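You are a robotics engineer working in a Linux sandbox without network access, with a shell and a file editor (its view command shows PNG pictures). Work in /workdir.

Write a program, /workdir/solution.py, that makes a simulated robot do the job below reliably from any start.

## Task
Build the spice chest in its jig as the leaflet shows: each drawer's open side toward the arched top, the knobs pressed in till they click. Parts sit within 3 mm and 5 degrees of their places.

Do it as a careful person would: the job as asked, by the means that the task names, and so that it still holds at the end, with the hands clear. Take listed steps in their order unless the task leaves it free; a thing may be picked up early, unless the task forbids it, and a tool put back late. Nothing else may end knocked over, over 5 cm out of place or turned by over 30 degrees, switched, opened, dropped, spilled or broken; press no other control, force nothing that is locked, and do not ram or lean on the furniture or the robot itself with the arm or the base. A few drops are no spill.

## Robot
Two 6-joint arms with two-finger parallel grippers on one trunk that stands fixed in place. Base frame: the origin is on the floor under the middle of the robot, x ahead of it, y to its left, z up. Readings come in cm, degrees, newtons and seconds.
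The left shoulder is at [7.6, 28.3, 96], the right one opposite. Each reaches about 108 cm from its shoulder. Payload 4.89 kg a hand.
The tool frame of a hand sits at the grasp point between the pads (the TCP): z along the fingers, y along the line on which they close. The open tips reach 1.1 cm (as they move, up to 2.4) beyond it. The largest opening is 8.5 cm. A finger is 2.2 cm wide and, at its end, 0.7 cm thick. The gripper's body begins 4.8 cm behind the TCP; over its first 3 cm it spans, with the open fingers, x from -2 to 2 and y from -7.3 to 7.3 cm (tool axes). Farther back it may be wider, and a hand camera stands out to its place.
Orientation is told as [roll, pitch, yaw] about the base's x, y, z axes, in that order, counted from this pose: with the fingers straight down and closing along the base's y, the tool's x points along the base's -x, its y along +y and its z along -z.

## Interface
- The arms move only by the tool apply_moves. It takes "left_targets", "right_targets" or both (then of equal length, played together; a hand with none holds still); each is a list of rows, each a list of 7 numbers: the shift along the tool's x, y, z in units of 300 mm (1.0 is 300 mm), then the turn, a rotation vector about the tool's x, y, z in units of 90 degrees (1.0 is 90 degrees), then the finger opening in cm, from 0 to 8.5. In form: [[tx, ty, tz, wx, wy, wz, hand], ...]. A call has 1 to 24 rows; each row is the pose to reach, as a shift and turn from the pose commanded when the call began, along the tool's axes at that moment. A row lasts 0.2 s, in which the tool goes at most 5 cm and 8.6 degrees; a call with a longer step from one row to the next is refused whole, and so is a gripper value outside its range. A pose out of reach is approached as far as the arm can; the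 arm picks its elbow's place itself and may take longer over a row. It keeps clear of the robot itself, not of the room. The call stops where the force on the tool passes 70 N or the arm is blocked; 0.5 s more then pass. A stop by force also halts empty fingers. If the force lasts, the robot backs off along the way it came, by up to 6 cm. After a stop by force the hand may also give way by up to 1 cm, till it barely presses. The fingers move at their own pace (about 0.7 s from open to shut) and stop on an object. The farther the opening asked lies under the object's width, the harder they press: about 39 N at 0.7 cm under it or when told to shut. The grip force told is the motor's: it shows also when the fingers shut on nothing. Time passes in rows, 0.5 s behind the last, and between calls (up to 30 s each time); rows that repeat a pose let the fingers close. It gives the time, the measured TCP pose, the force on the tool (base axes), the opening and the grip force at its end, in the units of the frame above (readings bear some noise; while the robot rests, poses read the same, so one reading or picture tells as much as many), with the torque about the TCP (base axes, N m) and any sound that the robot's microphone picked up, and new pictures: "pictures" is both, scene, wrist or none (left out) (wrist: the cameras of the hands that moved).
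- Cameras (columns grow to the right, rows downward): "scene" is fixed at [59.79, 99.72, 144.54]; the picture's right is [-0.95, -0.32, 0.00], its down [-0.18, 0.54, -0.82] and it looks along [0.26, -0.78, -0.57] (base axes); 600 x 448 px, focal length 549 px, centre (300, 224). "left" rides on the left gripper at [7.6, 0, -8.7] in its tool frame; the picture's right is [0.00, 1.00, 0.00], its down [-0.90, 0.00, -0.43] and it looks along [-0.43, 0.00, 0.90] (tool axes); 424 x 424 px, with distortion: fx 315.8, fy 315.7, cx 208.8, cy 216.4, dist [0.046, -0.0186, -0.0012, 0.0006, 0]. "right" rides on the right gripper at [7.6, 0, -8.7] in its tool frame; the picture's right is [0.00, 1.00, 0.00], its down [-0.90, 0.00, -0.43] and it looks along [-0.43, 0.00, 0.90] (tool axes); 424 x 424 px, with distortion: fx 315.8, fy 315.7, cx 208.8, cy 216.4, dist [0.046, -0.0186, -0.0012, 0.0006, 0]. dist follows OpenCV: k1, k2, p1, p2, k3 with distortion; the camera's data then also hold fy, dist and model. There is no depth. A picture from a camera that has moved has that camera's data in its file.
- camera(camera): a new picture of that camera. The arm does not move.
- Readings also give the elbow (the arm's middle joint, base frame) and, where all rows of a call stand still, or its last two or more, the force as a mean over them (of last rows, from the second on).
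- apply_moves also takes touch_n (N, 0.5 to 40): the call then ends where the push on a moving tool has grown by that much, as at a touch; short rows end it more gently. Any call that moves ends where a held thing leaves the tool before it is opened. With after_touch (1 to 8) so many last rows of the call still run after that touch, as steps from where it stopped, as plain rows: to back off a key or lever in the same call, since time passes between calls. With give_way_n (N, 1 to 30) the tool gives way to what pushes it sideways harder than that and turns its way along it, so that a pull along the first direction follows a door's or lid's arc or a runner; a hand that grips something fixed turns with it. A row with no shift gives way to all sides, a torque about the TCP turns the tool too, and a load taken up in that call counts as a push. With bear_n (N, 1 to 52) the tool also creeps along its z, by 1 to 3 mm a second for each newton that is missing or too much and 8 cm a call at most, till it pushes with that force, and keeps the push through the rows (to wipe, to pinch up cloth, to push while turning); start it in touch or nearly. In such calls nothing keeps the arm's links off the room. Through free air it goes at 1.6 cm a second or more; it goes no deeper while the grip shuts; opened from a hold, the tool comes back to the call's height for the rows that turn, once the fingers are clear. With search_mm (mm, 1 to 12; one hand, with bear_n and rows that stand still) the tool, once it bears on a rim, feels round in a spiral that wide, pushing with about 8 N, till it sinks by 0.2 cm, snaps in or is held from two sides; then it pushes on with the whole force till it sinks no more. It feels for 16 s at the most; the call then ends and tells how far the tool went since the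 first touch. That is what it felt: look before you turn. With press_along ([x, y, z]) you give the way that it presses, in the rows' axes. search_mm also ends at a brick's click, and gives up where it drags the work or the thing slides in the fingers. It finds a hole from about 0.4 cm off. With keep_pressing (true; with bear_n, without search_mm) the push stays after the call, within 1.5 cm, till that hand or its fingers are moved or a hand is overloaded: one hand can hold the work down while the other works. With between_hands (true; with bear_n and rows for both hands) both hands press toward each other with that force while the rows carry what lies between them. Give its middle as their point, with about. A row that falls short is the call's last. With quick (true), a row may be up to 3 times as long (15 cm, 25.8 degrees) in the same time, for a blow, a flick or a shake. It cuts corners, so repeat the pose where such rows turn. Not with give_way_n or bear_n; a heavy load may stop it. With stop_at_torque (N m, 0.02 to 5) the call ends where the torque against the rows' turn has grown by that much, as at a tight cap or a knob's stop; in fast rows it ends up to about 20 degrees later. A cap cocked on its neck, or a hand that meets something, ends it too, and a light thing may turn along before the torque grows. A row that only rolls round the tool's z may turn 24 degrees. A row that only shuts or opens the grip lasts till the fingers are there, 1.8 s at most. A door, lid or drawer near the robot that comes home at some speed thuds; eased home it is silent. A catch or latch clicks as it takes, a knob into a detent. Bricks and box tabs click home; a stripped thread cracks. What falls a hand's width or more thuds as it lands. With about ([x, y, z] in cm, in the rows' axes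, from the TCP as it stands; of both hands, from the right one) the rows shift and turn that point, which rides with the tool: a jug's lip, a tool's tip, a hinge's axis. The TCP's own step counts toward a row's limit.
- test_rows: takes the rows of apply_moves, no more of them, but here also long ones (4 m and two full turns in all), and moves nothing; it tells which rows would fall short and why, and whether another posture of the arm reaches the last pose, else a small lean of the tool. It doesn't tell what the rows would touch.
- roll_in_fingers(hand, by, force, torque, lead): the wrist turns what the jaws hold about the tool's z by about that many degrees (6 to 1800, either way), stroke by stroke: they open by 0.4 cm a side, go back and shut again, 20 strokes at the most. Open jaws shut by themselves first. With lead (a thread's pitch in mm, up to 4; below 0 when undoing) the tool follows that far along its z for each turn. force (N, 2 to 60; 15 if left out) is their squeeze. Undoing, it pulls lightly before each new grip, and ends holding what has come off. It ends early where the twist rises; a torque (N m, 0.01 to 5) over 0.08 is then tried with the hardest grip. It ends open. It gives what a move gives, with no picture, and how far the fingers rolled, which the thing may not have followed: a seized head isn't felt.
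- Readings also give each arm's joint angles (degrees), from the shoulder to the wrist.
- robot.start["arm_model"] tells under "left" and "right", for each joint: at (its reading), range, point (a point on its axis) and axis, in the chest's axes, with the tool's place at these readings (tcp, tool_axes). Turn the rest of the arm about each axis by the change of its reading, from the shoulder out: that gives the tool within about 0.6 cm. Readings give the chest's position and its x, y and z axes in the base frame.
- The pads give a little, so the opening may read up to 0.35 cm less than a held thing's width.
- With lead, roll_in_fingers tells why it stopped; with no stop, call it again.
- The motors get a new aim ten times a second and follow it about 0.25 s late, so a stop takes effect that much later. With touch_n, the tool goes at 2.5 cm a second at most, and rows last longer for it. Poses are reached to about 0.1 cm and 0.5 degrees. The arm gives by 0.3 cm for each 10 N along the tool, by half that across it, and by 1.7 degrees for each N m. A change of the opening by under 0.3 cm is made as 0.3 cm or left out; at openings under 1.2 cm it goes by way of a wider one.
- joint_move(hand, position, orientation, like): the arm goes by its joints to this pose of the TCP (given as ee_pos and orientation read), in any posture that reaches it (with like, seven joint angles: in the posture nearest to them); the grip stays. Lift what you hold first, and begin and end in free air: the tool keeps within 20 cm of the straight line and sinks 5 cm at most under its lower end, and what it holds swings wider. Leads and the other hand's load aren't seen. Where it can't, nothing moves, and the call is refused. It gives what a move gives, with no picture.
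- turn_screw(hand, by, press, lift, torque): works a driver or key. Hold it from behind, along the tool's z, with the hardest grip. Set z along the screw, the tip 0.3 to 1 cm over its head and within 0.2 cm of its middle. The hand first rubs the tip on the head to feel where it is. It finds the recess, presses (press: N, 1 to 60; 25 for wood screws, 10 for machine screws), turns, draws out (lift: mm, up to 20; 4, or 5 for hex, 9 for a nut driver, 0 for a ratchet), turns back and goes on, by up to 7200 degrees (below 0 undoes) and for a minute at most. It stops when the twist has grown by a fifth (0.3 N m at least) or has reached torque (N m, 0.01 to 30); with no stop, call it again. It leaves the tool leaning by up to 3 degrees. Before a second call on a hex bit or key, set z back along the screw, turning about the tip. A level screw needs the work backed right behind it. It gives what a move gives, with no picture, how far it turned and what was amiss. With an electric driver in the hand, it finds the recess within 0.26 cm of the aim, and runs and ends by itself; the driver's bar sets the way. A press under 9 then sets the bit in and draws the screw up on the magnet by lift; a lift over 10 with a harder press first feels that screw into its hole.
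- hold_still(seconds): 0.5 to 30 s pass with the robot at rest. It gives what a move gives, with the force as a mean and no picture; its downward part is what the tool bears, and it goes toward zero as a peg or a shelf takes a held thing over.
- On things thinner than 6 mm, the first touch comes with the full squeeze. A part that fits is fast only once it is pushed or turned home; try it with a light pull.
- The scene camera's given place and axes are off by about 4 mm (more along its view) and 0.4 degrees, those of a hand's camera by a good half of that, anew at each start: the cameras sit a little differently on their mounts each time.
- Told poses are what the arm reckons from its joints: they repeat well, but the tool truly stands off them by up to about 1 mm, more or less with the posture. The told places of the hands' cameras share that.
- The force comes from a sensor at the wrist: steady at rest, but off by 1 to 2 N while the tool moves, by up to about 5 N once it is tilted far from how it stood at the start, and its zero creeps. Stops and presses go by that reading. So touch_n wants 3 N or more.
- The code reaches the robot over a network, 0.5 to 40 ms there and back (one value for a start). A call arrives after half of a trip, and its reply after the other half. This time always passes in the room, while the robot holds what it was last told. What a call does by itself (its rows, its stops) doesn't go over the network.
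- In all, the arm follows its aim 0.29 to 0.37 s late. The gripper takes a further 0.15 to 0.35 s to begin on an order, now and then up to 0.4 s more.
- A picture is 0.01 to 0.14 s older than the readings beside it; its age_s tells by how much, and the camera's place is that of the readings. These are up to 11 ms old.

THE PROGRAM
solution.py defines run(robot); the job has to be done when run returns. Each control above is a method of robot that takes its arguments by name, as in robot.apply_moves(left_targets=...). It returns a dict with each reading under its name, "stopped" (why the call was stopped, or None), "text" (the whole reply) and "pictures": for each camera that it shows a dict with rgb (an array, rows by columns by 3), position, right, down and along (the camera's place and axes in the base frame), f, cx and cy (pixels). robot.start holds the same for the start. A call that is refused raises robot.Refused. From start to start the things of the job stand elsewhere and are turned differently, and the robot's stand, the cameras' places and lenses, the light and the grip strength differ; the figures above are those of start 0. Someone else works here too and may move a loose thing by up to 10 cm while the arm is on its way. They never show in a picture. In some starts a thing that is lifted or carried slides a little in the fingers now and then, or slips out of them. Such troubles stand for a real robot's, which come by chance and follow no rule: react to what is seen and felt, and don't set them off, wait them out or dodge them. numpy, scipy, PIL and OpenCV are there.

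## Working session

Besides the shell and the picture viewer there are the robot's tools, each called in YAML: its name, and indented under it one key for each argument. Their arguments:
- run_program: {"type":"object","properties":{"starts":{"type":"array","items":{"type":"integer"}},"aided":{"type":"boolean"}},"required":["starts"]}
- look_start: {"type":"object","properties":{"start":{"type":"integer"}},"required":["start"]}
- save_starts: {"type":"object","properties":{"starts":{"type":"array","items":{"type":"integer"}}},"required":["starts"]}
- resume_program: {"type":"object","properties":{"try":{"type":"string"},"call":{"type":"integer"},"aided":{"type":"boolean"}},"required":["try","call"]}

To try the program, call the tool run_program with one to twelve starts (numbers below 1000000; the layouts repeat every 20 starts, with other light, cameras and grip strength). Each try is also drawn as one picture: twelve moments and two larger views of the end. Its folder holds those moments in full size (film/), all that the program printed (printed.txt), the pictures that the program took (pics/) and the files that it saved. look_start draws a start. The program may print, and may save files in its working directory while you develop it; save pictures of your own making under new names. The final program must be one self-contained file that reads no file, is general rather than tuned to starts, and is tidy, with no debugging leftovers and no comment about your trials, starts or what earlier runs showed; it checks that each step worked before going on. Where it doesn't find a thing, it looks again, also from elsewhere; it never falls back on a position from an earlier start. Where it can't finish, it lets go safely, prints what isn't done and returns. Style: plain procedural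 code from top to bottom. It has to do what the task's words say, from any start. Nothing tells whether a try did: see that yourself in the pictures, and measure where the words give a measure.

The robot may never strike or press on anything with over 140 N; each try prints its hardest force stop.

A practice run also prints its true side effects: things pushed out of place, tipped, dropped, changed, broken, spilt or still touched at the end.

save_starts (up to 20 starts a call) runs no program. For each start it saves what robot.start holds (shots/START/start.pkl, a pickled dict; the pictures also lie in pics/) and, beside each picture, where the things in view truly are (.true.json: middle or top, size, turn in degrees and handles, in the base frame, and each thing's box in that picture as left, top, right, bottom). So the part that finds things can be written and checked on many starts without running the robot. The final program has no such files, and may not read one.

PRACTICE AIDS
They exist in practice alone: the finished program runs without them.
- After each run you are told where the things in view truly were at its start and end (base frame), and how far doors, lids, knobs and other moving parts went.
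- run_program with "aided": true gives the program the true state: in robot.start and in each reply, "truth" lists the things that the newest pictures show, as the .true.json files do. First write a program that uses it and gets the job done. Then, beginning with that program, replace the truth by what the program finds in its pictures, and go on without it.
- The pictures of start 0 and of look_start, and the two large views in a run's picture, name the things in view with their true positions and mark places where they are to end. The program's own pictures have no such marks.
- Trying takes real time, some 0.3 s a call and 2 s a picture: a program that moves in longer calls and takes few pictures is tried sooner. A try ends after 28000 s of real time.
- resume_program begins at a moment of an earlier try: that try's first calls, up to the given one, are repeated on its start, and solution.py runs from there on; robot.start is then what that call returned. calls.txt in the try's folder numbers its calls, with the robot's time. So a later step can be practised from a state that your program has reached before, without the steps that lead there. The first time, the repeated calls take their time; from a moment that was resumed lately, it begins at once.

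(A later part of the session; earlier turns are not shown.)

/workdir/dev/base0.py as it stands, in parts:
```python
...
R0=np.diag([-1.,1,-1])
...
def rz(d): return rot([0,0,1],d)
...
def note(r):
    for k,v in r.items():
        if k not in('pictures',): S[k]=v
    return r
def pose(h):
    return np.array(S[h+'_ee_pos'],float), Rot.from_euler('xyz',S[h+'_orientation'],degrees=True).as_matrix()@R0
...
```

View /tmp/a.png

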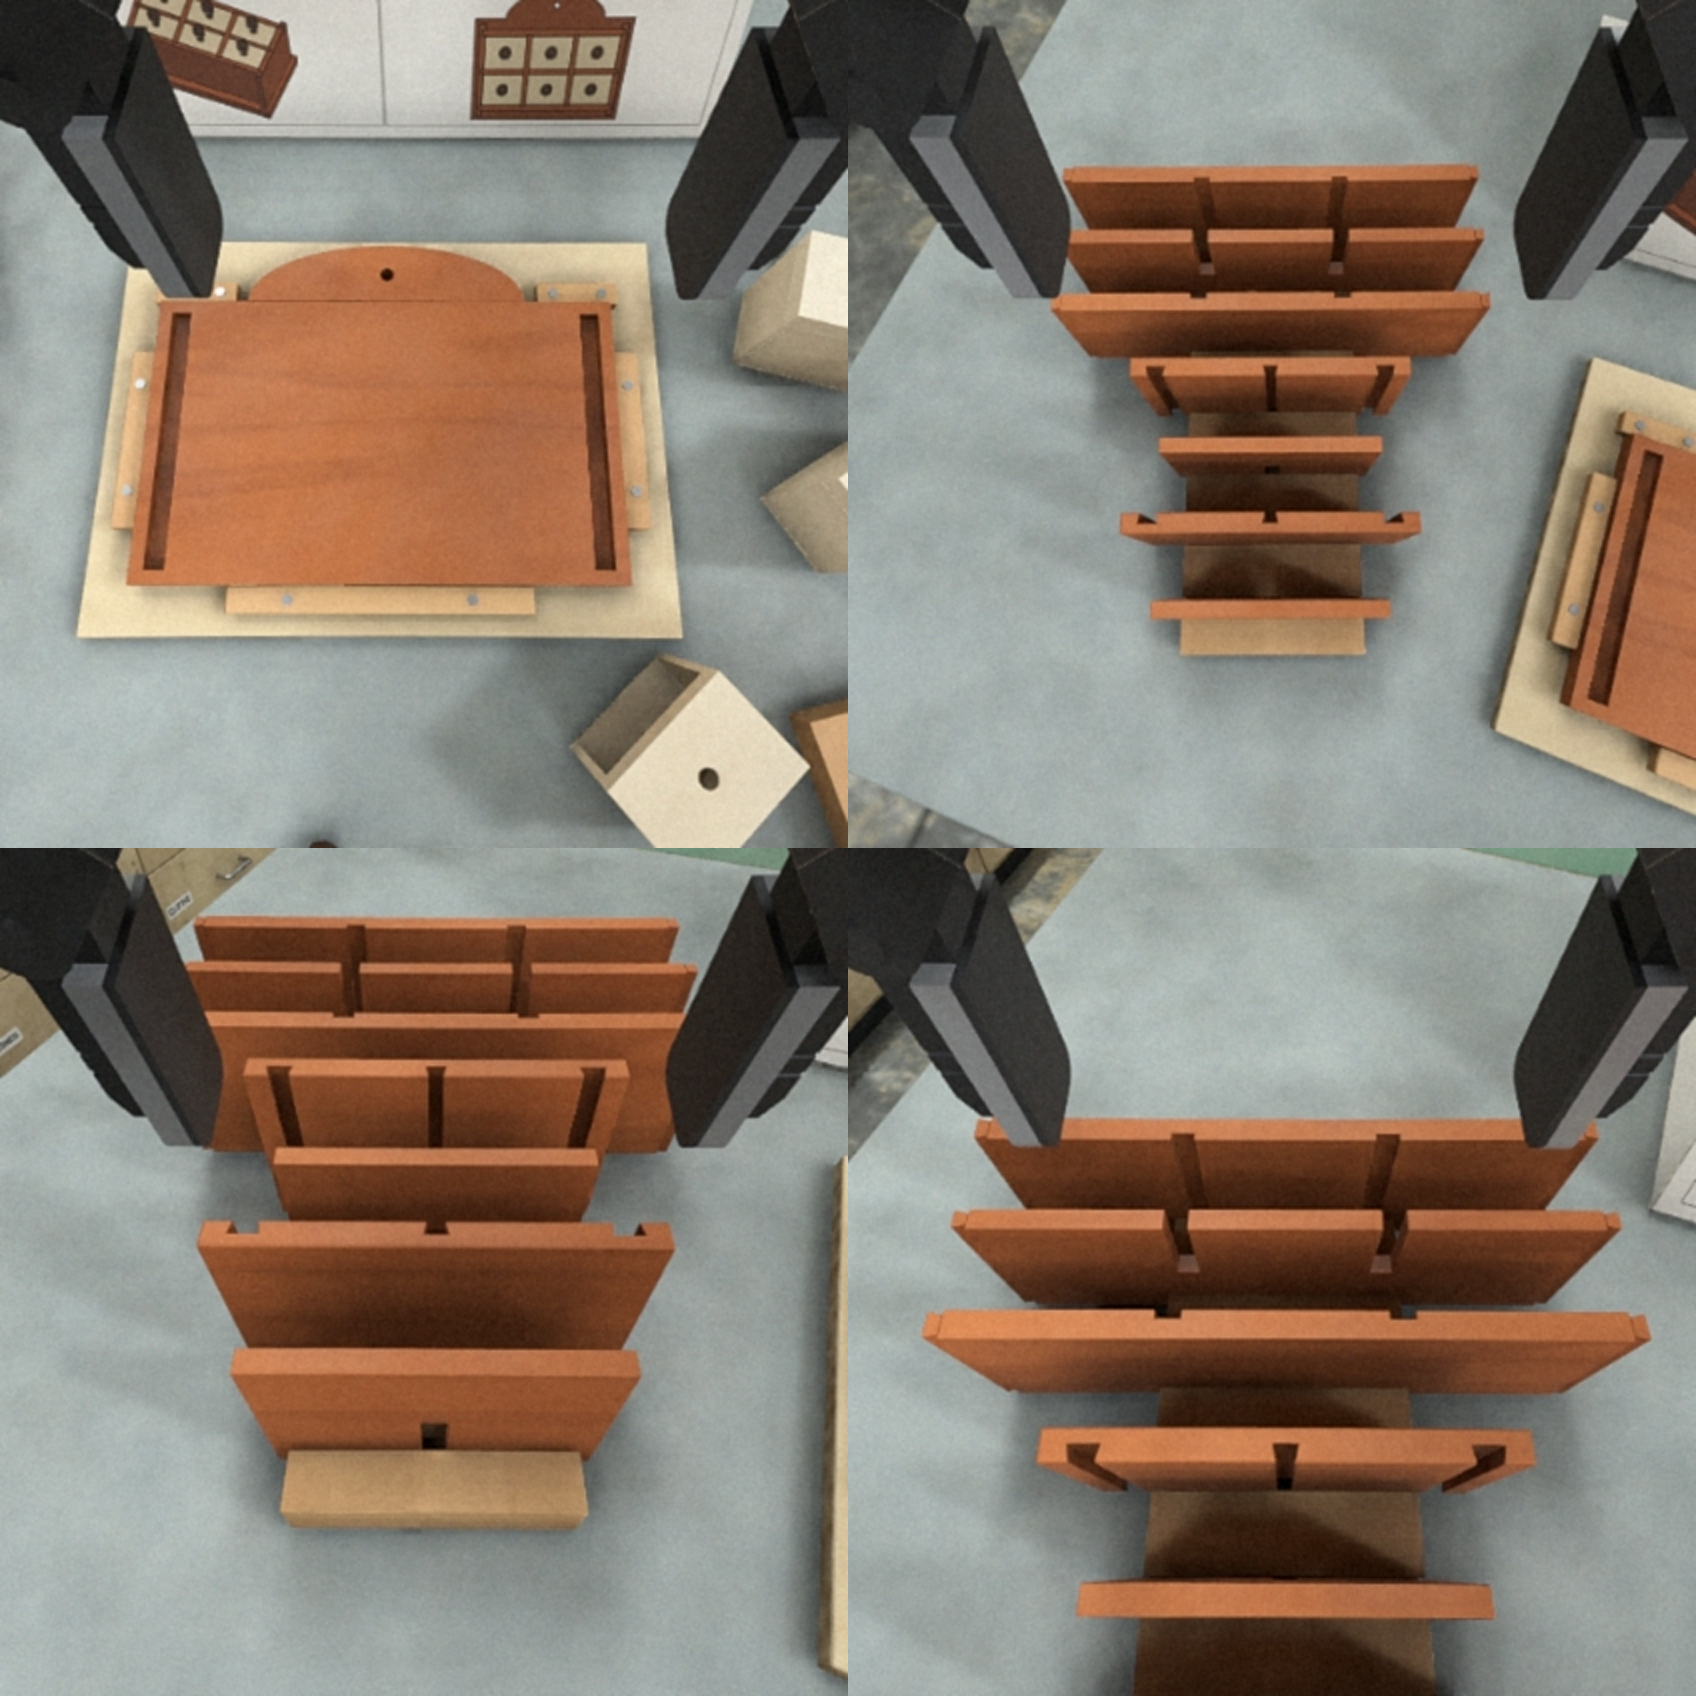

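View /tmp/b.png

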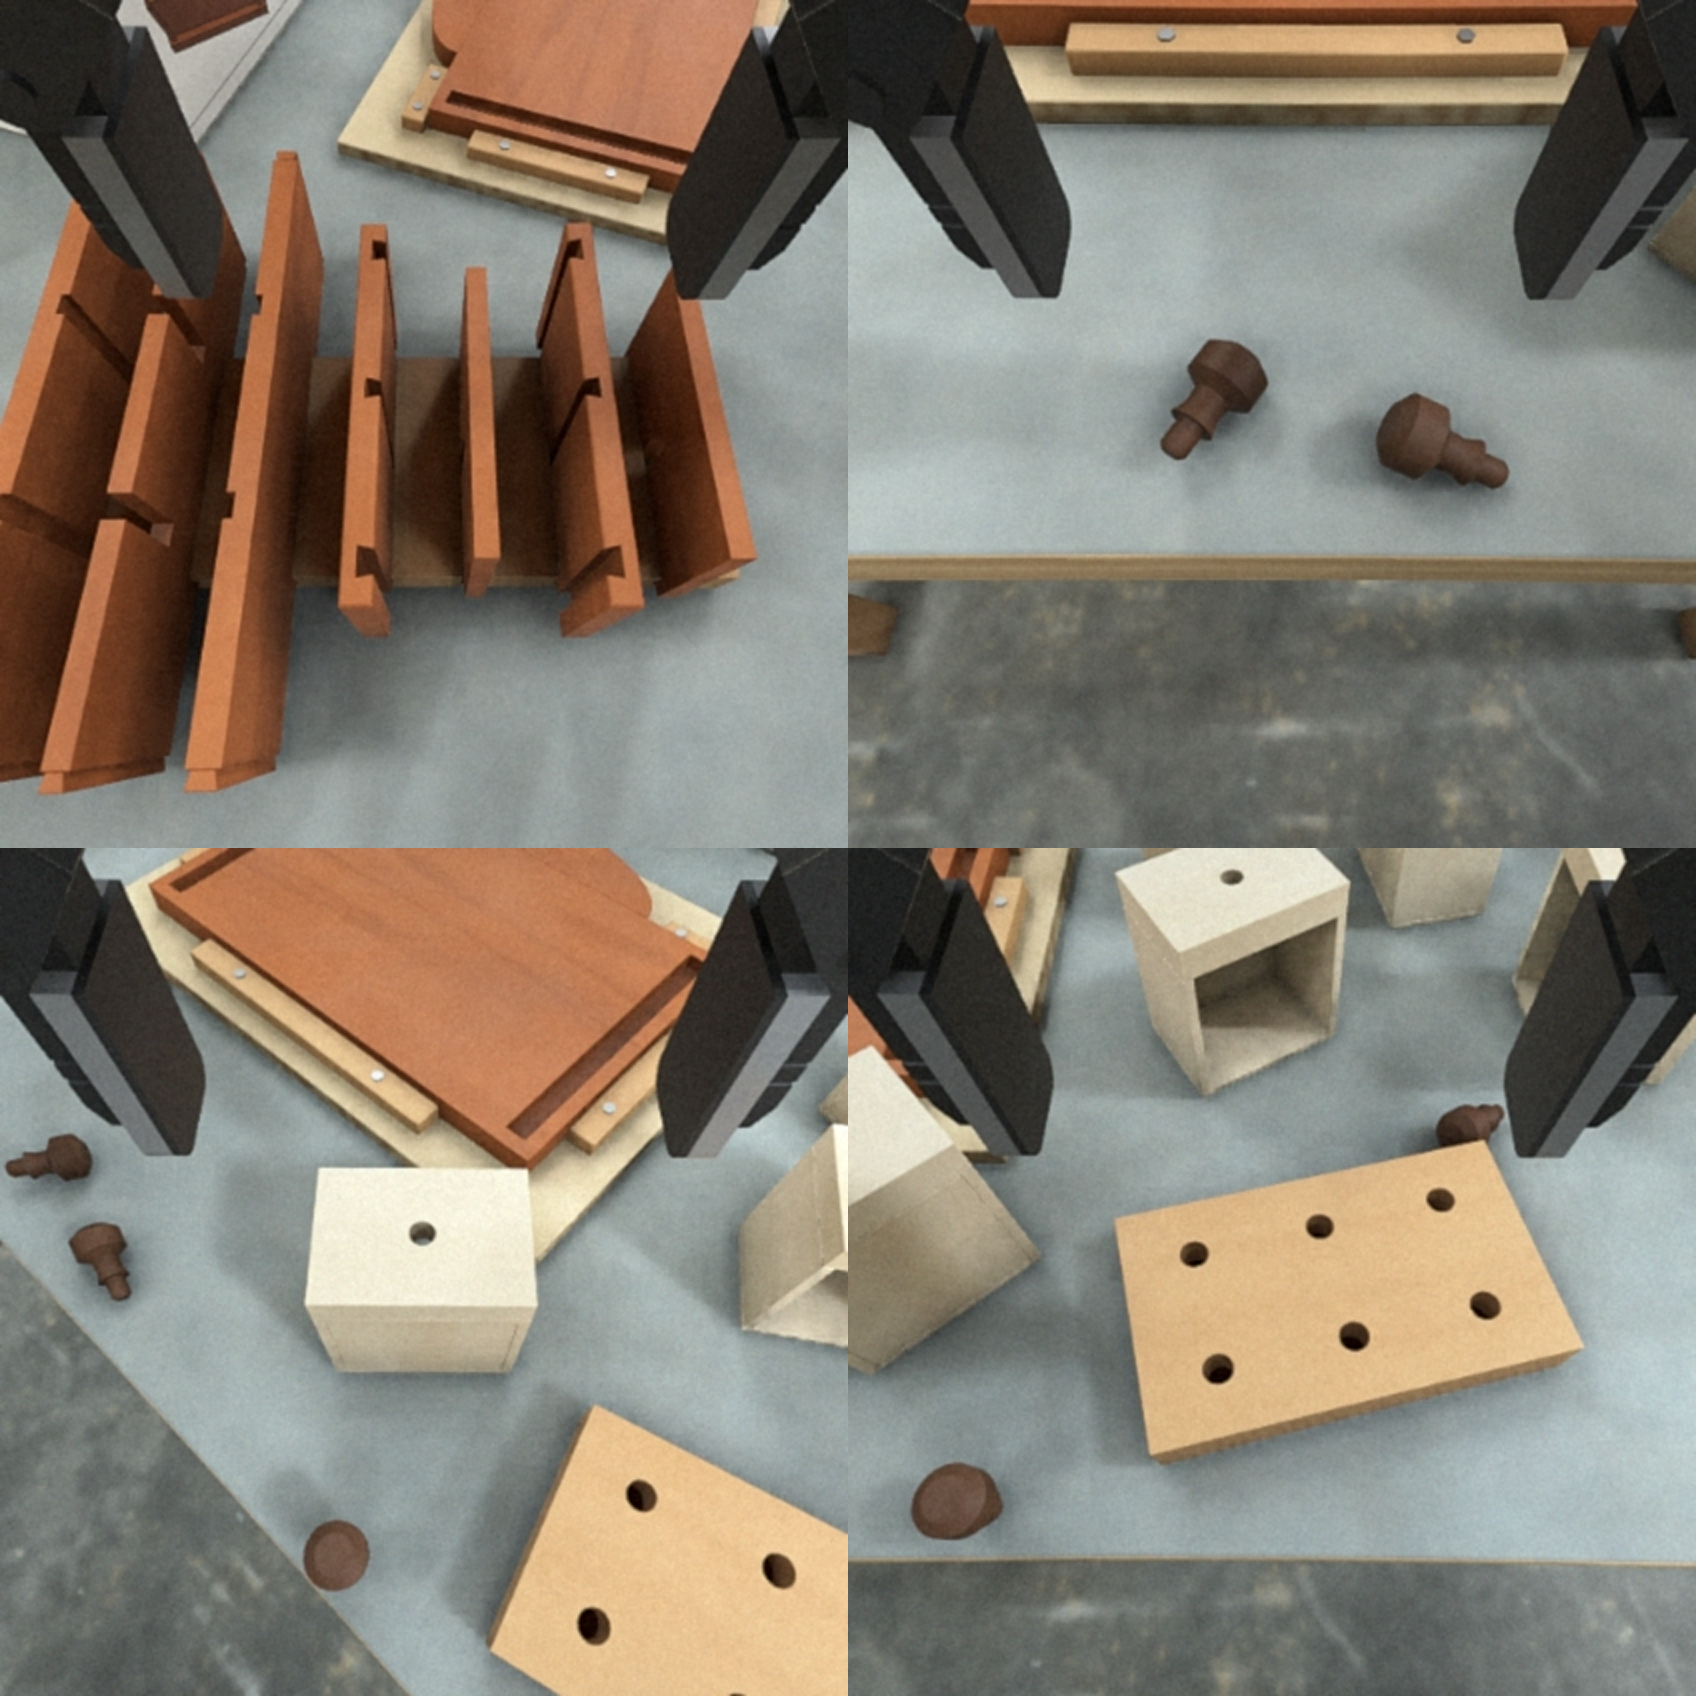

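```bash
cd /workdir/runs/002_start0; python3 - <<'E'
import pickle,numpy as np,glob
from scipy.spatial.transform import Rotation as Rot
np.set_printoptions(precision=3,suppress=True)
for n in 'leaf0 leaf1 leaf2 leaf3 jig0 jig1 jig2 rack0 rack1 rack2 rack3 knob0 dr0 dr1 hold'.split():
    p=pickle.load(open(n+'.pkl','rb')); t,R=p['pose']
    C=np.array([p['right'],p['down'],p['along']]).T
    M=R.T@C
    M0=np.array([[0,1,0],[-.9028,0,-.43],[-.43,0,.9028]]).T
    print(n,R.T@(p['position']-t),Rot.from_matrix(M@M0.T).as_rotvec(degrees=True),p['age_s'])
E
cat calls.txt | head -8; cat /workdir/shots/0/pics/000_left.json; cat /workdir/shots/5/pics/000_left.json;  cat /workdir/shots/5/pics/000_right.json
```

```text
leaf0 [ 7.524  0.131 -8.721] [0.109 0.009 0.085] 0.029
leaf1 [ 7.542  0.093 -8.697] [0.036 0.002 0.025] 0.041
leaf2 [ 7.524  0.065 -8.761] [ 0.023  0.011 -0.005] 0.028
leaf3 [ 7.514  0.067 -8.726] [0.078 0.044 0.065] 0.019
jig0 [ 7.553  0.055 -8.75 ] [0.013 0.066 0.096] 0.033
jig1 [ 7.576  0.115 -8.706] [-0.075  0.045  0.096] 0.025
jig2 [ 7.549  0.061 -8.774] [-0.009  0.017  0.033] 0.019
rack0 [ 7.528  0.055 -8.766] [-0.042  0.037  0.059] 0.02
rack1 [ 7.507  0.09  -8.74 ] [0.008 0.026 0.082] 0.032
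rack2 [ 7.498  0.057 -8.67 ] [-0.036  0.031  0.048] 0.021
rack3 [ 7.636  0.031 -8.753] [0.013 0.015 0.006] 0.038
knob0 [ 7.575  0.115 -8.727] [ 0.023 -0.01   0.095] 0.027
dr0 [ 7.455  0.005 -8.727] [ 0.014 -0.01   0.11 ] 0.03
dr1 [ 7.496 -0.063 -8.757] [ 0.044 -0.064  0.057] 0.018
hold [ 7.449 -0.007 -8.762] [0.041 0.039 0.02 ] 0.029
1 1.0 s hold_still
2 3.2 s apply_moves
3 3.2 s camera
4 4.8 s apply_moves
5 4.8 s camera
6 6.8 s apply_moves
7 6.8 s camera
8 8.5 s apply_moves
{"position": [58.27, 35.74, 115.77], "right": [0.0015, 1.0, -0.0001], "down": [0.9028, -0.0013, 0.43], "along": [0.43, -0.0008, -0.9028], "f": 315.8, "cx": 208.8, "cy": 216.4, "fy": 315.7, "dist": [0.046, -0.0186, -0.0012, 0.0006, 0], "model": "radial", "age_s": 0.016}{"position": [52.16, 23.19, 117.01], "right": [0.0004, 1.0, -0.0002], "down": [0.903, -0.0003, 0.4297], "along": [0.4297, -0.0003, -0.903], "f": 315.8, "cx": 208.8, "cy": 216.4, "fy": 315.7, "dist": [0.046, -0.0186, -0.0012, 0.0006, 0], "model": "radial", "age_s": 0.048}{"position": [51.51, -20.6, 111.85], "right": [0.0011, 1.0, -0.0009], "down": [0.9029, -0.0005, 0.4299], "along": [0.4299, -0.0013, -0.9029], "f": 315.8, "cx": 208.8, "cy": 216.4, "fy": 315.7, "dist": [0.046, -0.0186, -0.0012, 0.0006, 0], "model": "radial", "age_s": 0.051}
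```

```bash
cd /workdir/dev && cat > ex2.py <<'E'
def campose(p):
    C=np.array([p['right'],p['down'],p['along']]).T
    M0=np.array([[0,1,0],[-.9028,0,-.43],[-.43,0,.9028]]).T
    R=C@M0.T
    return np.array(p['position'])-R@np.array([7.55,0.07,-8.73]),R
def run(robot):
    note(robot.start)
    np.set_printoptions(precision=2,suppress=True)
    h='left'
    cp,cR=pose(h)
    def mv(p,R,hold=0,pic=False):
        nonlocal cp,cR
        p=np.array(p,float)
        d=cR.T@(p-cp); w=Rot.from_matrix(cR.T@R).as_rotvec(degrees=True)
        n=max(1,int(np.ceil(max(np.linalg.norm(d)/4.5,np.linalg.norm(w)/8))))
        rows=[list(d*min(i,n)/n/30)+list(w*min(i,n)/n/90)+[8.5] for i in range(1,n+1+hold)]
        r=note(robot.apply_moves(left_targets=rows)); cp,cR=p,R
        rep(pic)
    def rep(pic):
        p1,R1=pose(h); s=''
        if pic:
            p2,R2=campose(robot.camera(camera=h)['pictures'][h]); s=f'cam {p2-cp} {Rot.from_matrix(R2@cR.T).as_rotvec(degrees=True)}'
        print(cp,'err',p1-cp,Rot.from_matrix(R1@cR.T).as_rotvec(degrees=True),s)
    mv([80,20,90],rz(90)@R0,pic=True)
    for i in range(2): note(robot.hold_still(seconds=0.5)); rep(True)
    for i in range(6): mv(cp+[0.02,0,0],cR,pic=True)
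    for i in range(6): mv(cp+[0,0.02,0],cR,pic=True)
    for i in range(5): mv(cp,rz(0.1)@cR,pic=True)
    for i in range(5): mv(cp,rz(-0.1)@cR,pic=True)
    for i in range(3): mv(cp+[0,0,-3],cR,hold=2,pic=True)
    mv([85,0,90],rz(0)@R0,hold=3,pic=True)
    mv([95,40,92],rz(-80)@R0,hold=3,pic=True)
    mv([70,40,92],rz(-80)@R0,hold=3,pic=True)
E
cat base0.py ex2.py > ../solution.py
```

```text
(no output)
```

run_program:
  starts: [0]

```text
start 0: the program ran to its end; ended at 37 s after 62 calls; force stops 0; side effects: none; picture: runs/003_start0/film.png
truly, at the start (base frame, cm): divider middle [76.2, 45.2, 78.4], turned -69.0 degrees; side board middle [79.8, 46.6, 78.7], turned -69.0 degrees; divider middle [83.5, 48.0, 78.4], turned 111.0 degrees; side board middle [87.1, 49.4, 78.7], turned 111.0 degrees; end board middle [90.7, 50.8, 78.4], turned -69.0 degrees; notched shelf board middle [94.4, 52.2, 78.4], turned -69.0 degrees; end board middle [98.0, 53.6, 78.4], turned 111.0 degrees; spice drawer middle [69.7, 2.1, 77.6], turned -48.0 degrees; spice drawer middle [81.7, -9.2, 77.6], turned 122.0 degrees; spice drawer middle [94.8, -32.5, 77.6], turned 13.0 degrees; spice drawer middle [91.3, -8.4, 77.6], turned -106.0 degrees; spice drawer middle [92.3, -18.0, 77.6], turned -168.0 degrees; spice drawer middle [81.7, -24.4, 77.6], turned 4.0 degrees; turned knob middle [98.1, -7.4, 75.0], turned 179.0 degrees; turned knob middle [63.6, 18.9, 75.0], turned 148.0 degrees; turned knob middle [104.2, -7.6, 75.0], turned 173.0 degrees
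truly, at the end (base frame, cm): divider middle [76.2, 45.2, 78.4], turned -69.0 degrees; side board middle [79.8, 46.6, 78.7], turned -69.0 degrees; divider middle [83.5, 48.0, 78.4], turned 111.0 degrees; side board middle [87.1, 49.4, 78.7], turned 111.0 degrees; end board middle [90.7, 50.8, 78.4], turned -69.0 degrees; notched shelf board middle [94.4, 52.2, 78.4], turned -69.0 degrees; end board middle [98.0, 53.6, 78.4], turned 111.0 degrees; spice drawer middle [69.7, 2.1, 77.6], turned -48.0 degrees; spice drawer middle [81.7, -9.2, 77.6], turned 122.0 degrees; spice drawer middle [94.8, -32.5, 77.6], turned 13.0 degrees; spice drawer middle [91.3, -8.4, 77.6], turned -106.0 degrees; spice drawer middle [92.3, -18.0, 77.6], turned -168.0 degrees; spice drawer middle [81.7, -24.4, 77.6], turned 4.0 degrees; turned knob middle [98.1, -7.4, 75.0], turned 179.0 degrees; turned knob middle [63.6, 18.9, 75.0], turned 148.0 degrees; turned knob middle [104.2, -7.6, 75.0], turned 173.0 degrees
] [-0.04 -0.08 -0.19]
[80.1 20.  90. ] err [-0.06  0.02 -0.02] [-0.  -0.1 -0.1] cam [0.04 0.08 0.  ] [-0.04 -0.08 -0.19]
[80.12 20.   90.  ] err [-0.08  0.02 -0.02] [-0.  -0.1 -0.1] cam [0.02 0.08 0.  ] [-0.04 -0.08 -0.19]
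[80.12 20.02 90.  ] err [-0.08  0.   -0.02] [-0.  -0.1 -0.1] cam [0.02 0.06 0.  ] [-0.04 -0.08 -0.19]
[80.12 20.04 90.  ] err [ 0.03  0.02 -0.03] [-0.  -0.1 -0.1] cam [0.12 0.08 0.  ] [-0.05 -0.08 -0.2 ]
[80.12 20.06 90.  ] err [ 0.03  0.   -0.02] [-0.  -0.1 -0.1] cam [0.11 0.06 0.01] [-0.05 -0.09 -0.2 ]
[80.12 20.08 90.  ] err [ 0.03 -0.02 -0.02] [-0.  -0.1 -0.1] cam [0.11 0.04 0.01] [-0.05 -0.09 -0.2 ]
[80.12 20.1  90.  ] err [-0.02  0.05 -0.03] [-0.  -0.1 -0.1] cam [ 0.06  0.11 -0.01] [-0.04 -0.1  -0.19]
[80.12 20.12 90.  ] err [-0.02  0.04 -0.03] [-0.  -0.1 -0.1] cam [ 0.07  0.09 -0.01] [-0.03 -0.09 -0.19]
[80.12 20.12 90.  ] err [-0.02  0.04 -0.03] [-0.  -0.1 -0.2] cam [ 0.07  0.09 -0.01] [-0.03 -0.09 -0.29]
[80.12 20.12 90.  ] err [-0.02  0.04 -0.03] [ 0.  -0.1 -0.3] cam [ 0.07  0.09 -0.01] [-0.03 -0.09 -0.39]
[80.12 20.12 90.  ] err [-0.02  0.04 -0.03] [ 0.  -0.1  0.1] cam [ 0.07  0.09 -0.01] [-0.04 -0.08  0.02]
[80.12 20.12 90.  ] err [-0.02  0.04 -0.03] [ 0.  -0.1  0. ] cam [ 0.07  0.09 -0.01] [-0.04 -0.08 -0.08]
[80.12 20.12 90.  ] err [-0.02  0.04 -0.03] [ 0.  -0.1 -0.1] cam [ 0.07  0.09 -0.01] [-0.04 -0.08 -0.18]
[80.12 20.12 90.  ] err [-0.02  0.04 -0.03] [ 0.  -0.1  0. ] cam [ 0.07  0.09 -0.01] [-0.04 -0.08 -0.08]
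[80.12 20.12 90.  ] err [-0.02  0.04 -0.03] [ 0.  -0.1  0.1] cam [ 0.07  0.09 -0.01] [-0.04 -0.08  0.02]
[80.12 20.12 90.  ] err [-0.02  0.04 -0.03] [ 0.  -0.1  0.2] cam [ 0.07  0.09 -0.01] [-0.04 -0.08  0.12]
[80.12 20.12 90.  ] err [-0.02  0.04 -0.03] [ 0.  -0.1  0.3] cam [ 0.07  0.09 -0.01] [-0.04 -0.08  0.22]
[80.12 20.12 90.  ] err [-0.02  0.04 -0.04] [-0.  -0.1 -0.1] cam [ 0.06  0.1  -0.  ] [-0.03 -0.07 -0.18]
[80.12 20.12 87.  ] err [-0.01  0.04 -0.02] [-0.  -0.1 -0.1] cam [0.1  0.08 0.01] [-0.04 -0.08 -0.2 ]
[80.12 20.12 84.  ] err [-0.01  0.02 -0.02] [-0.  -0.1 -0.1] cam [ 0.08  0.07 -0.  ] [-0.03 -0.11 -0.19]
[80.12 20.12 81.  ] err [ 0.02 -0.01  0.02] [-0.  -0.1 -0.1] cam [0.11 0.08 0.03] [-0.03 -0.1  -0.2 ]
[85.  0. 90.] err [ 0.02  0.03 -0.03] [ 0.2 -0.2  0.1] cam [-0.01  0.   -0.03] [ 0.22 -0.13  0.  ]
[95. 40. 92.] err [-0.05  0.03 -0.01] [-0.21  0.06 -0.1 ] cam [-0.1   0.13  0.02] [-0.3   0.12 -0.11]
[70. 40. 92.] err [0.   0.01 0.  ] [-0.21  0.06 -0.1 ] cam [-0.07  0.11  0.02] [-0.3   0.12 -0.12]
```

```bash
cd /workdir; cat runs/003*/printed.txt | head -14
```

```text
[80. 20. 90.] err [-0.05 -0.04 -0.03] [ 0.1 -0.  -0.1] cam [ 0.05  0.03 -0.02] [ 0.08  0.01 -0.11]
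[80. 20. 90.] err [-0.07 -0.01 -0.01] [-0.  -0.1 -0.1] cam [0.03 0.08 0.02] [-0.03 -0.1  -0.18]
[80. 20. 90.] err [-0.07  0.   -0.02] [-0.  -0.1 -0.1] cam [0.03 0.08 0.02] [-0.03 -0.09 -0.18]
[80.02 20.   90.  ] err [-0.09  0.   -0.02] [-0.  -0.1 -0.1] cam [0.01 0.08 0.02] [-0.03 -0.1  -0.18]
[80.04 20.   90.  ] err [ 0.01  0.02 -0.03] [-0.  -0.1 -0.1] cam [ 0.11  0.09 -0.01] [-0.04 -0.07 -0.19]
[80.06 20.   90.  ] err [-0.02  0.02 -0.01] [-0.  -0.1 -0.1] cam [0.08 0.08 0.  ] [-0.04 -0.09 -0.19]
[80.08 20.   90.  ] err [-0.04  0.02 -0.02] [-0.  -0.1 -0.1] cam [0.07 0.08 0.  ] [-0.04 -0.08 -0.19]
[80.1 20.  90. ] err [-0.06  0.02 -0.02] [-0.  -0.1 -0.1] cam [0.04 0.08 0.  ] [-0.04 -0.08 -0.19]
[80.12 20.   90.  ] err [-0.08  0.02 -0.02] [-0.  -0.1 -0.1] cam [0.02 0.08 0.  ] [-0.04 -0.08 -0.19]
[80.12 20.02 90.  ] err [-0.08  0.   -0.02] [-0.  -0.1 -0.1] cam [0.02 0.06 0.  ] [-0.04 -0.08 -0.19]
[80.12 20.04 90.  ] err [ 0.03  0.02 -0.03] [-0.  -0.1 -0.1] cam [0.12 0.08 0.  ] [-0.05 -0.08 -0.2 ]
[80.12 20.06 90.  ] err [ 0.03  0.   -0.02] [-0.  -0.1 -0.1] cam [0.11 0.06 0.01] [-0.05 -0.09 -0.2 ]
[80.12 20.08 90.  ] err [ 0.03 -0.02 -0.02] [-0.  -0.1 -0.1] cam [0.11 0.04 0.01] [-0.05 -0.09 -0.2 ]
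[80.12 20.1  90.  ] err [-0.02  0.05 -0.03] [-0.  -0.1 -0.1] cam [ 0.06  0.11 -0.01] [-0.04 -0.1  -0.19]
```

```bash
cd /workdir/dev && cat > p1_core.py <<'E'
import itertools

import cv2
import numpy as np
from scipy.spatial.transform import Rotation

# Units are cm, degrees and newtons. A pose is a 4 x 4 matrix in the base frame.

# ---------------------------------------------------------------- poses

X, Y, Z = np.eye(3)
DOWN = np.diag([-1.0, 1.0, -1.0, 1.0])
S = {}


def unit(v):
    return np.asarray(v, float) / np.linalg.norm(v)


def shift(x=0.0, y=0.0, z=0.0):
    pose = np.eye(4)
    pose[:3, 3] = x, y, z
    return pose


def turn(axis, degrees=1.0):
    pose = np.eye(4)
    pose[:3, :3] = Rotation.from_rotvec(np.asarray(axis, float) * degrees, degrees=True).as_matrix()
    return pose


def inverse(pose):
    back = np.eye(4)
    back[:3, :3] = pose[:3, :3].T
    back[:3, 3] = -pose[:3, :3].T @ pose[:3, 3]
    return back


def carry(pose, points):
    return np.asarray(points, float) @ pose[:3, :3].T + pose[:3, 3]


def rotvec(pose):
    return Rotation.from_matrix(pose[:3, :3]).as_rotvec(degrees=True)


def heading(pose):
    return np.degrees(np.arctan2(pose[1, 0], pose[0, 0]))


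def wrap(degrees):
    return (degrees + 180.0) % 360.0 - 180.0


def apart(a, b):
    """Distance and angle between two poses."""
    return np.linalg.norm(a[:3, 3] - b[:3, 3]), np.linalg.norm(rotvec(inverse(a) @ b))


def lifted(pose, height):
    return shift(z=height) @ pose


# ---------------------------------------------------------------- arm kinematics

UPPER_ARM, FOREARM, WRIST_SIDE, WRIST_OUT, TOOL_LENGTH = 42.5, 39.2, 13.4, 10.0, 24.2
INWARD = {"left": -1.0, "right": 1.0}
OTHER = {"left": "right", "right": "left"}


def joints_of(hand, tool, least_bend=12.0):
    """Joint angles (swing, shoulder, elbow, pitch, side lean, spin) for a tool pose, or None."""
    along = tool[:3, 2]
    wrist = tool[:3, 3] - TOOL_LENGTH * along - S["shoulder"][hand]
    far = np.hypot(wrist[0], wrist[1])
    if far < 25.0:
        return None
    swing = np.arctan2(wrist[1], wrist[0]) - np.arcsin(INWARD[hand] * WRIST_SIDE / far)
    out = np.array([np.cos(swing), np.sin(swing), 0.0])
    side = np.array([-out[1], out[0], 0.0])
    pitch = np.arctan2(along @ out, -along[2])
    lean = np.arcsin(np.clip(along @ side, -1, 1))
    axis = np.cos(pitch) * out + np.sin(pitch) * Z
    a, b = wrist @ out - WRIST_OUT * np.cos(pitch), wrist[2] - WRIST_OUT * np.sin(pitch)
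    cosine = (a * a + b * b - UPPER_ARM ** 2 - FOREARM ** 2) / (2 * UPPER_ARM * FOREARM)
    if not -0.85 < cosine < np.cos(np.radians(least_bend)):
        return None
    elbow = np.arccos(cosine)
    shoulder = np.arctan2(a, b) - np.arctan2(FOREARM * np.sin(elbow), UPPER_ARM + FOREARM * cosine)
    spin = np.arctan2(-(tool[:3, 1] @ axis), -(tool[:3, 0] @ axis))
    joints = np.degrees([swing, shoulder, elbow, pitch, lean, spin])
    return joints if abs(joints[4]) < 68.0 and abs(joints[5]) < 172.0 else None


def arm_points(hand, joints):
    """The tool pose and the arm's joint centres for these joint angles."""
    swing, shoulder, elbow, pitch, lean, spin = np.radians(joints)
    out = np.array([np.cos(swing), np.sin(swing), 0.0])
    side = np.array([-out[1], out[0], 0.0])
    knee = S["shoulder"][hand] + UPPER_ARM * (np.sin(shoulder) * out + np.cos(shoulder) * Z)
    end = knee + FOREARM * (np.sin(shoulder + elbow) * out + np.cos(shoulder + elbow) * Z)
    axis = np.cos(pitch) * out + np.sin(pitch) * Z
    first = end + INWARD[hand] * WRIST_SIDE * side
    wrist = first + WRIST_OUT * axis
    along = np.cos(lean) * (np.sin(pitch) * out - np.cos(pitch) * Z) + np.sin(lean) * side
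    across = np.cross(axis, along)
    tool = np.eye(4)
    tool[:3, 0] = -np.cos(spin) * axis - np.sin(spin) * across
    tool[:3, 1] = np.cos(spin) * across - np.sin(spin) * axis
    tool[:3, 2] = along
    tool[:3, 3] = wrist + TOOL_LENGTH * along
    return tool, (knee, end, first, wrist)


# ---------------------------------------------------------------- moving

def begin(robot):
    S.update(robot=robot, reading=robot.start, command={}, grip={}, shoulder={})
    for hand in OTHER:
        S["shoulder"][hand] = np.add(robot.start["chest position"], robot.start["arm_model"][hand]["point"][0])
        S["command"][hand] = tool_pose(hand)
        S["grip"][hand] = min(8.5, robot.start[hand + "_grip_width"])


def tool_pose(hand):
    pose = shift(*S["reading"][hand + "_ee_pos"])
    pose[:3, :3] = Rotation.from_euler("xyz", S["reading"][hand + "_orientation"], degrees=True).as_matrix()
    return pose @ DOWN


def opening(hand):
    return S["reading"][hand + "_grip_width"]


def force(hand):
    return np.array(S["reading"].get(hand + "_mean force") or S["reading"][hand + "_wrist_force"], float)


def play(hand, poses, **options):
    """Runs the tool through the poses, one to a row. Returns why it was stopped, or None."""
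    for first in range(0, len(poses), 24):
        part = poses[first:first + 24]
        steps = [inverse(S["command"][hand]) @ pose for pose in part]
        rows = [[*(step[:3, 3] / 30.0), *(rotvec(step) / 90.0), S["grip"][hand]] for step in steps]
        S["reading"] = S["robot"].apply_moves(**{hand + "_targets": np.array(rows).tolist()}, **options)
        if S["reading"]["stopped"] or "bear_n" in options or "give_way_n" in options:
            S["command"][hand] = tool_pose(hand)
            return S["reading"]["stopped"]
        S["command"][hand] = part[-1]
    return None


def line(start, goal, step=3.0):
    """Poses along the straight way between two poses."""
    distance, angle = apart(start, goal)
    count = max(1, int(np.ceil(max(distance / step, angle / 7.0))))
    spin = rotvec(inverse(start) @ goal)
    poses = []
    for part in np.arange(1, count + 1) / count:
        pose = start @ turn(spin, part)
        pose[:3, 3] = start[:3, 3] + part * (goal[:3, 3] - start[:3, 3])
        poses.append(pose)
    return poses


def sweep(hand, start, goal, step=4.0):
    """Poses along the way on which all joints turn evenly, eased at both ends; None if out of reach."""
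    first, last = joints_of(hand, start, 0.0), joints_of(hand, goal, 0.0)
    if first is None or last is None:
        return None
    parts = np.linspace(0, 1, 13)
    probes = [arm_points(hand, first + part * (last - first))[0] for part in parts]
    need = max(max(d / step, a / 7.5) for d, a in map(apart, probes, probes[1:])) * 12
    speeds = np.array([0.35, 0.7] + [1.0] * max(0, int(np.ceil(need - 2.1))) + [0.7, 0.35])
    parts = np.cumsum(speeds) / speeds.sum()
    return [arm_points(hand, first + part * (last - first))[0] for part in parts[:-1]] + [goal]


def settle(hand, poses, **options):
    """Plays a way through free air, lets the arm come to rest and takes its pose as read."""
    stopped = play(hand, poses + poses[-1:] * 2, **options)
    if not stopped and max(np.divide(apart(tool_pose(hand), poses[-1]), (0.25, 0.6))) > 1:
        stopped = play(hand, poses[-1:] * 4)
    if max(np.divide(apart(tool_pose(hand), poses[-1]), (0.4, 1.0))) < 1:
        S["command"][hand] = tool_pose(hand)
    return stopped


def set_grip(hand, width):
    S["grip"][hand] = float(np.clip(width, 0.0, 8.5))
    play(hand, [S["command"][hand]] * 3)
    return opening(hand)


E
cat > dbg.py <<'E'
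import pickle
np.set_printoptions(precision=2,suppress=True,linewidth=160)
CAM0=shift(7.55,0,-8.73); CAM0[:3,:3]=np.array([[0,1,0],[-.9028,0,-.43],[-.43,0,.9028]]).T
def snap(h,name):
    r=S['robot'].camera(camera=h)
    p=dict(r['pictures'][h]); p['hand']=h
    p['tools']={k:tool_pose(k) for k in OTHER}; p['cmds']=dict(S['command']); p['truth']=r.get('truth'); p['open']={k:opening(k) for k in OTHER}
    pickle.dump(p,open(name+'.pkl','wb'))
    return p
def gov(h,T):
    w=sweep(h,S['command'][h],T)
    if w is None or joints_of(h,T,5) is None: print('unreachable',T[:3,3]); return False
    st=settle(h,w)
    if st: print('STOP',st)
    return True
def eye(target,dist,yaw,tilt=0,roll=0):
    """tool pose whose camera looks at target; tilt = angle of the view from the vertical, toward yaw"""
    R=turn(Z,yaw)@turn(X,roll)@turn(Y,25.47-tilt)@DOWN
    c=R@CAM0
    return shift(*(np.array(target,float)-c[:3,2]*dist-c[:3,3]))@R
def view(h,name,*a,**k):
    if gov(h,eye(*a,**k)): return snap(h,name)
E
cat > ex3.py <<'E'
def run(robot):
    begin(robot)
    for h in OTHER: print(joints_of(h,tool_pose(h)), apart(arm_points(h,joints_of(h,tool_pose(h)))[0],tool_pose(h)), S['reading'][h+'_joint angles'])
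    J=[84,13,76]
    home={h:S['command'][h] for h in OTHER}
    gov('right',shift(50,-45,105)@DOWN)
    k=0
    for a in [(J,34,0,15),(J,28,0,35),(J,30,45,25),(J,34,90,25),(J,30,135,35),(J,34,-45,25),(J,30,-90,25),(J,32,-135,35),(J,30,-170,45),([84,22,76],19,0,25),([84,2,76],19,0,25),([82,22,76],19,-90,25),([82,2,76],19,90,25),(J,45,0,25)]:
        view('left',f'jl{k:02d}',*a); k+=1
    gov('left',shift(70,40,102)@turn(Z,-60)@DOWN)
    k=0
    K=[87,49.4,82]
    for a in [(K,30,-69,25),([80,46.6,82],18,-69,25),([90,50.5,82],20,-69,25,15),(K,34,21,25),([80,46.6,82],18,21,25),([92,51.5,82],22,21,30),([92,51.5,82],24,21,45),(K,30,111,25),([80,46.6,82],18,111,25),([90,50.5,82],20,111,25,-15)]:
        view('left',f'rl{k:02d}',*a); k+=1
    gov('left',shift(55,50,105)@DOWN)
    k=0
    for a in [(J,36,0,35),(J,30,30,45),(J,34,60,40),(J,34,90,45),([80,4,76],22,45,30),([80,8,76],28,-30,45),([80,8,76],28,120,35)]:
        view('right',f'jr{k:02d}',*a); k+=1
    k=0
    D=[69.7,2.1,79]
    for a in [(D,20,42,25),(D,20,132,35),(D,20,-48,35),(D,22,-120,45),(D,20,0,10)]:
        view('right',f'dr{k:02d}',*a); k+=1
    snap('scene','sc')
E
cat p1_core.py dbg.py ex3.py > ../solution.py
```

```text
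(no output)
```

run_program:
  starts: [0]

```text
start 0: the program ran to its end; ended at 126 s after 74 calls; force stops 0; side effects: none; picture: runs/004_start0/film.png
truly, at the start (base frame, cm): divider middle [76.2, 45.2, 78.4], turned -69.0 degrees; side board middle [79.8, 46.6, 78.7], turned -69.0 degrees; divider middle [83.5, 48.0, 78.4], turned 111.0 degrees; side board middle [87.1, 49.4, 78.7], turned 111.0 degrees; end board middle [90.7, 50.8, 78.4], turned -69.0 degrees; notched shelf board middle [94.4, 52.2, 78.4], turned -69.0 degrees; end board middle [98.0, 53.6, 78.4], turned 111.0 degrees; spice drawer middle [69.7, 2.1, 77.6], turned -48.0 degrees; spice drawer middle [81.7, -9.2, 77.6], turned 122.0 degrees; spice drawer middle [94.8, -32.5, 77.6], turned 13.0 degrees; spice drawer middle [91.3, -8.4, 77.6], turned -106.0 degrees; spice drawer middle [92.3, -18.0, 77.6], turned -168.0 degrees; spice drawer middle [81.7, -24.4, 77.6], turned 4.0 degrees; turned knob middle [98.1, -7.4, 75.0], turned 179.0 degrees; turned knob middle [63.6, 18.9, 75.0], turned 148.0 degrees; turned knob middle [104.2, -7.6, 75.0], turned 173.0 degrees
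truly, at the end (base frame, cm): divider middle [76.2, 45.2, 78.4], turned -69.0 degrees; side board middle [79.8, 46.6, 78.7], turned -69.0 degrees; divider middle [83.5, 48.0, 78.4], turned 111.0 degrees; side board middle [87.1, 49.4, 78.7], turned 111.0 degrees; end board middle [90.7, 50.8, 78.4], turned -69.0 degrees; notched shelf board middle [94.4, 52.2, 78.4], turned -69.0 degrees; end board middle [98.0, 53.6, 78.4], turned 111.0 degrees; spice drawer middle [69.7, 2.1, 77.6], turned -48.0 degrees; spice drawer middle [81.7, -9.2, 77.6], turned 122.0 degrees; spice drawer middle [94.8, -32.5, 77.6], turned 13.0 degrees; spice drawer middle [91.3, -8.4, 77.6], turned -106.0 degrees; spice drawer middle [92.3, -18.0, 77.6], turned -168.0 degrees; spice drawer middle [81.7, -24.4, 77.6], turned 4.0 degrees; turned knob middle [98.1, -7.4, 75.0], turned 179.0 degrees; turned knob middle [63.6, 18.9, 75.0], turned 148.0 degrees; turned knob middle [104.2, -7.6, 75.0], turned 173.0 degrees
[ 6.81 13.51 85.39  0.    0.   -6.81] (np.float64(1.4210854715202004e-14), np.float64(7.951386703658792e-16)) [-6.8, 13.4, 0.0, 85.5, 99.0, 90.0, -6.8]
[ 18.03   9.14  87.64   0.03   0.1  -18.13] (np.float64(7.105427357601002e-15), np.float64(1.327989838138972e-16)) [18.1, 9.1, 0.0, 87.7, 96.8, 89.9, 18.1]
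unreachable [89.88  7.12 93.21]
unreachable [90.69 19.69 94.85]
unreachable [95.01 14.94 91.51]
```

```bash
cd /workdir/dev && cat > p2_vision.py <<'E'
# ---------------------------------------------------------------- cameras

def make_view(name, picture):
    """A picture with its lens and its camera's told pose (x right, y down, z along the view)."""
    told = shift(*picture["position"])
    told[:3, :3] = Rotation.from_matrix(np.array([picture[k] for k in ("right", "down", "along")]).T).as_matrix()
    return {"name": name, "rgb": np.asarray(picture["rgb"], np.float32), "told": told, "nudge": np.eye(4),
            "lens": np.array([[picture["f"], 0, picture["cx"]], [0, picture.get("fy", picture["f"]), picture["cy"]],
                              [0, 0, 1.0]]),
            "dist": np.array(picture.get("dist", np.zeros(5)), float), "blockers": []}


def camera_pose(view):
    return view["told"] @ view["nudge"] @ S["mount"][view["name"]]


def to_pixels(view, local):
    """Pixel places of points that are given in the camera's own axes."""
    depth = np.maximum(local[..., 2], 1e-3)
    x, y = np.clip(local[..., 0] / depth, -1.6, 1.6), np.clip(local[..., 1] / depth, -1.6, 1.6)
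    k1, k2, p1, p2, k3 = view["dist"]
    r2 = x * x + y * y
    bend = 1 + r2 * (k1 + r2 * (k2 + r2 * k3))
    u = x * bend + 2 * p1 * x * y + p2 * (r2 + 2 * x * x)
    v = y * bend + p1 * (r2 + 2 * y * y) + 2 * p2 * x * y
    lens = view["lens"]
    return np.stack([lens[0, 0] * u + lens[0, 2], lens[1, 1] * v + lens[1, 2]], -1)


def project(view, points):
    return to_pixels(view, carry(inverse(camera_pose(view)), points))


def rays(view, pixels):
    flat = cv2.undistortPoints(np.asarray(pixels, float).reshape(-1, 1, 2), view["lens"], view["dist"]).reshape(-1, 2)
    return np.c_[flat, np.ones(len(flat))] @ camera_pose(view)[:3, :3].T


def on_level(view, pixels, height):
    """Where the pixels' rays meet a level plane."""
    origin, ways = camera_pose(view)[:3, 3], rays(view, pixels)
    return origin + ways * ((height - origin[2]) / np.minimum(ways[:, 2], -1e-3))[:, None]


def sample(image, pixels):
    pixels = np.asarray(pixels, np.float32)
    x = np.clip(pixels[..., 0], 0, image.shape[1] - 1.001)
    y = np.clip(pixels[..., 1], 0, image.shape[0] - 1.001)
    i, j = y.astype(int), x.astype(int)
    a, b = y - i, x - j
    if image.ndim == 3:
        a, b = a[..., None], b[..., None]
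    return (image[i, j] * (1 - b) + image[i, j + 1] * b) * (1 - a) + (image[i + 1, j] * (1 - b) + image[i + 1, j + 1] * b) * a


E
cat > off.py <<'E'
import pickle,glob,sys,os
exec(open('/workdir/dev/p1_core.py').read()); exec(open('/workdir/dev/p2_vision.py').read())
np.set_printoptions(precision=3,suppress=True,linewidth=160)
S['mount']={k:np.eye(4) for k in('left','right','scene')}
def load(f):
    p=pickle.load(open(f,'rb')); v=make_view(p['hand'],p); v['p']=p; v['file']=os.path.basename(f); return v
def ortho(v,frame,w,h,res):
    xs=np.arange(w,-w,-res); ys=np.arange(h,-h,-res)
    P=np.stack([*np.meshgrid(xs,ys,indexing='ij'),np.zeros((len(xs),len(ys)))],-1)
    return sample(v['rgb'],project(v,carry(frame,P)))
def save(im,f='/tmp/a.png'): cv2.imwrite(f,np.clip(im,0,255).astype(np.uint8)[:,:,::-1])
E
python3 - <<'E'
exec(open('/workdir/dev/off.py').read())
v=load('/workdir/runs/004_start0/jl00.pkl')
im=ortho(v,shift(84,13,76.1),12,16,0.025).copy()
for i in range(0,im.shape[0],40): im[i,::8]=255
for i in range(0,im.shape[1],40): im[::8,i]=255
save(im)
E
```

```text
(no output)
```

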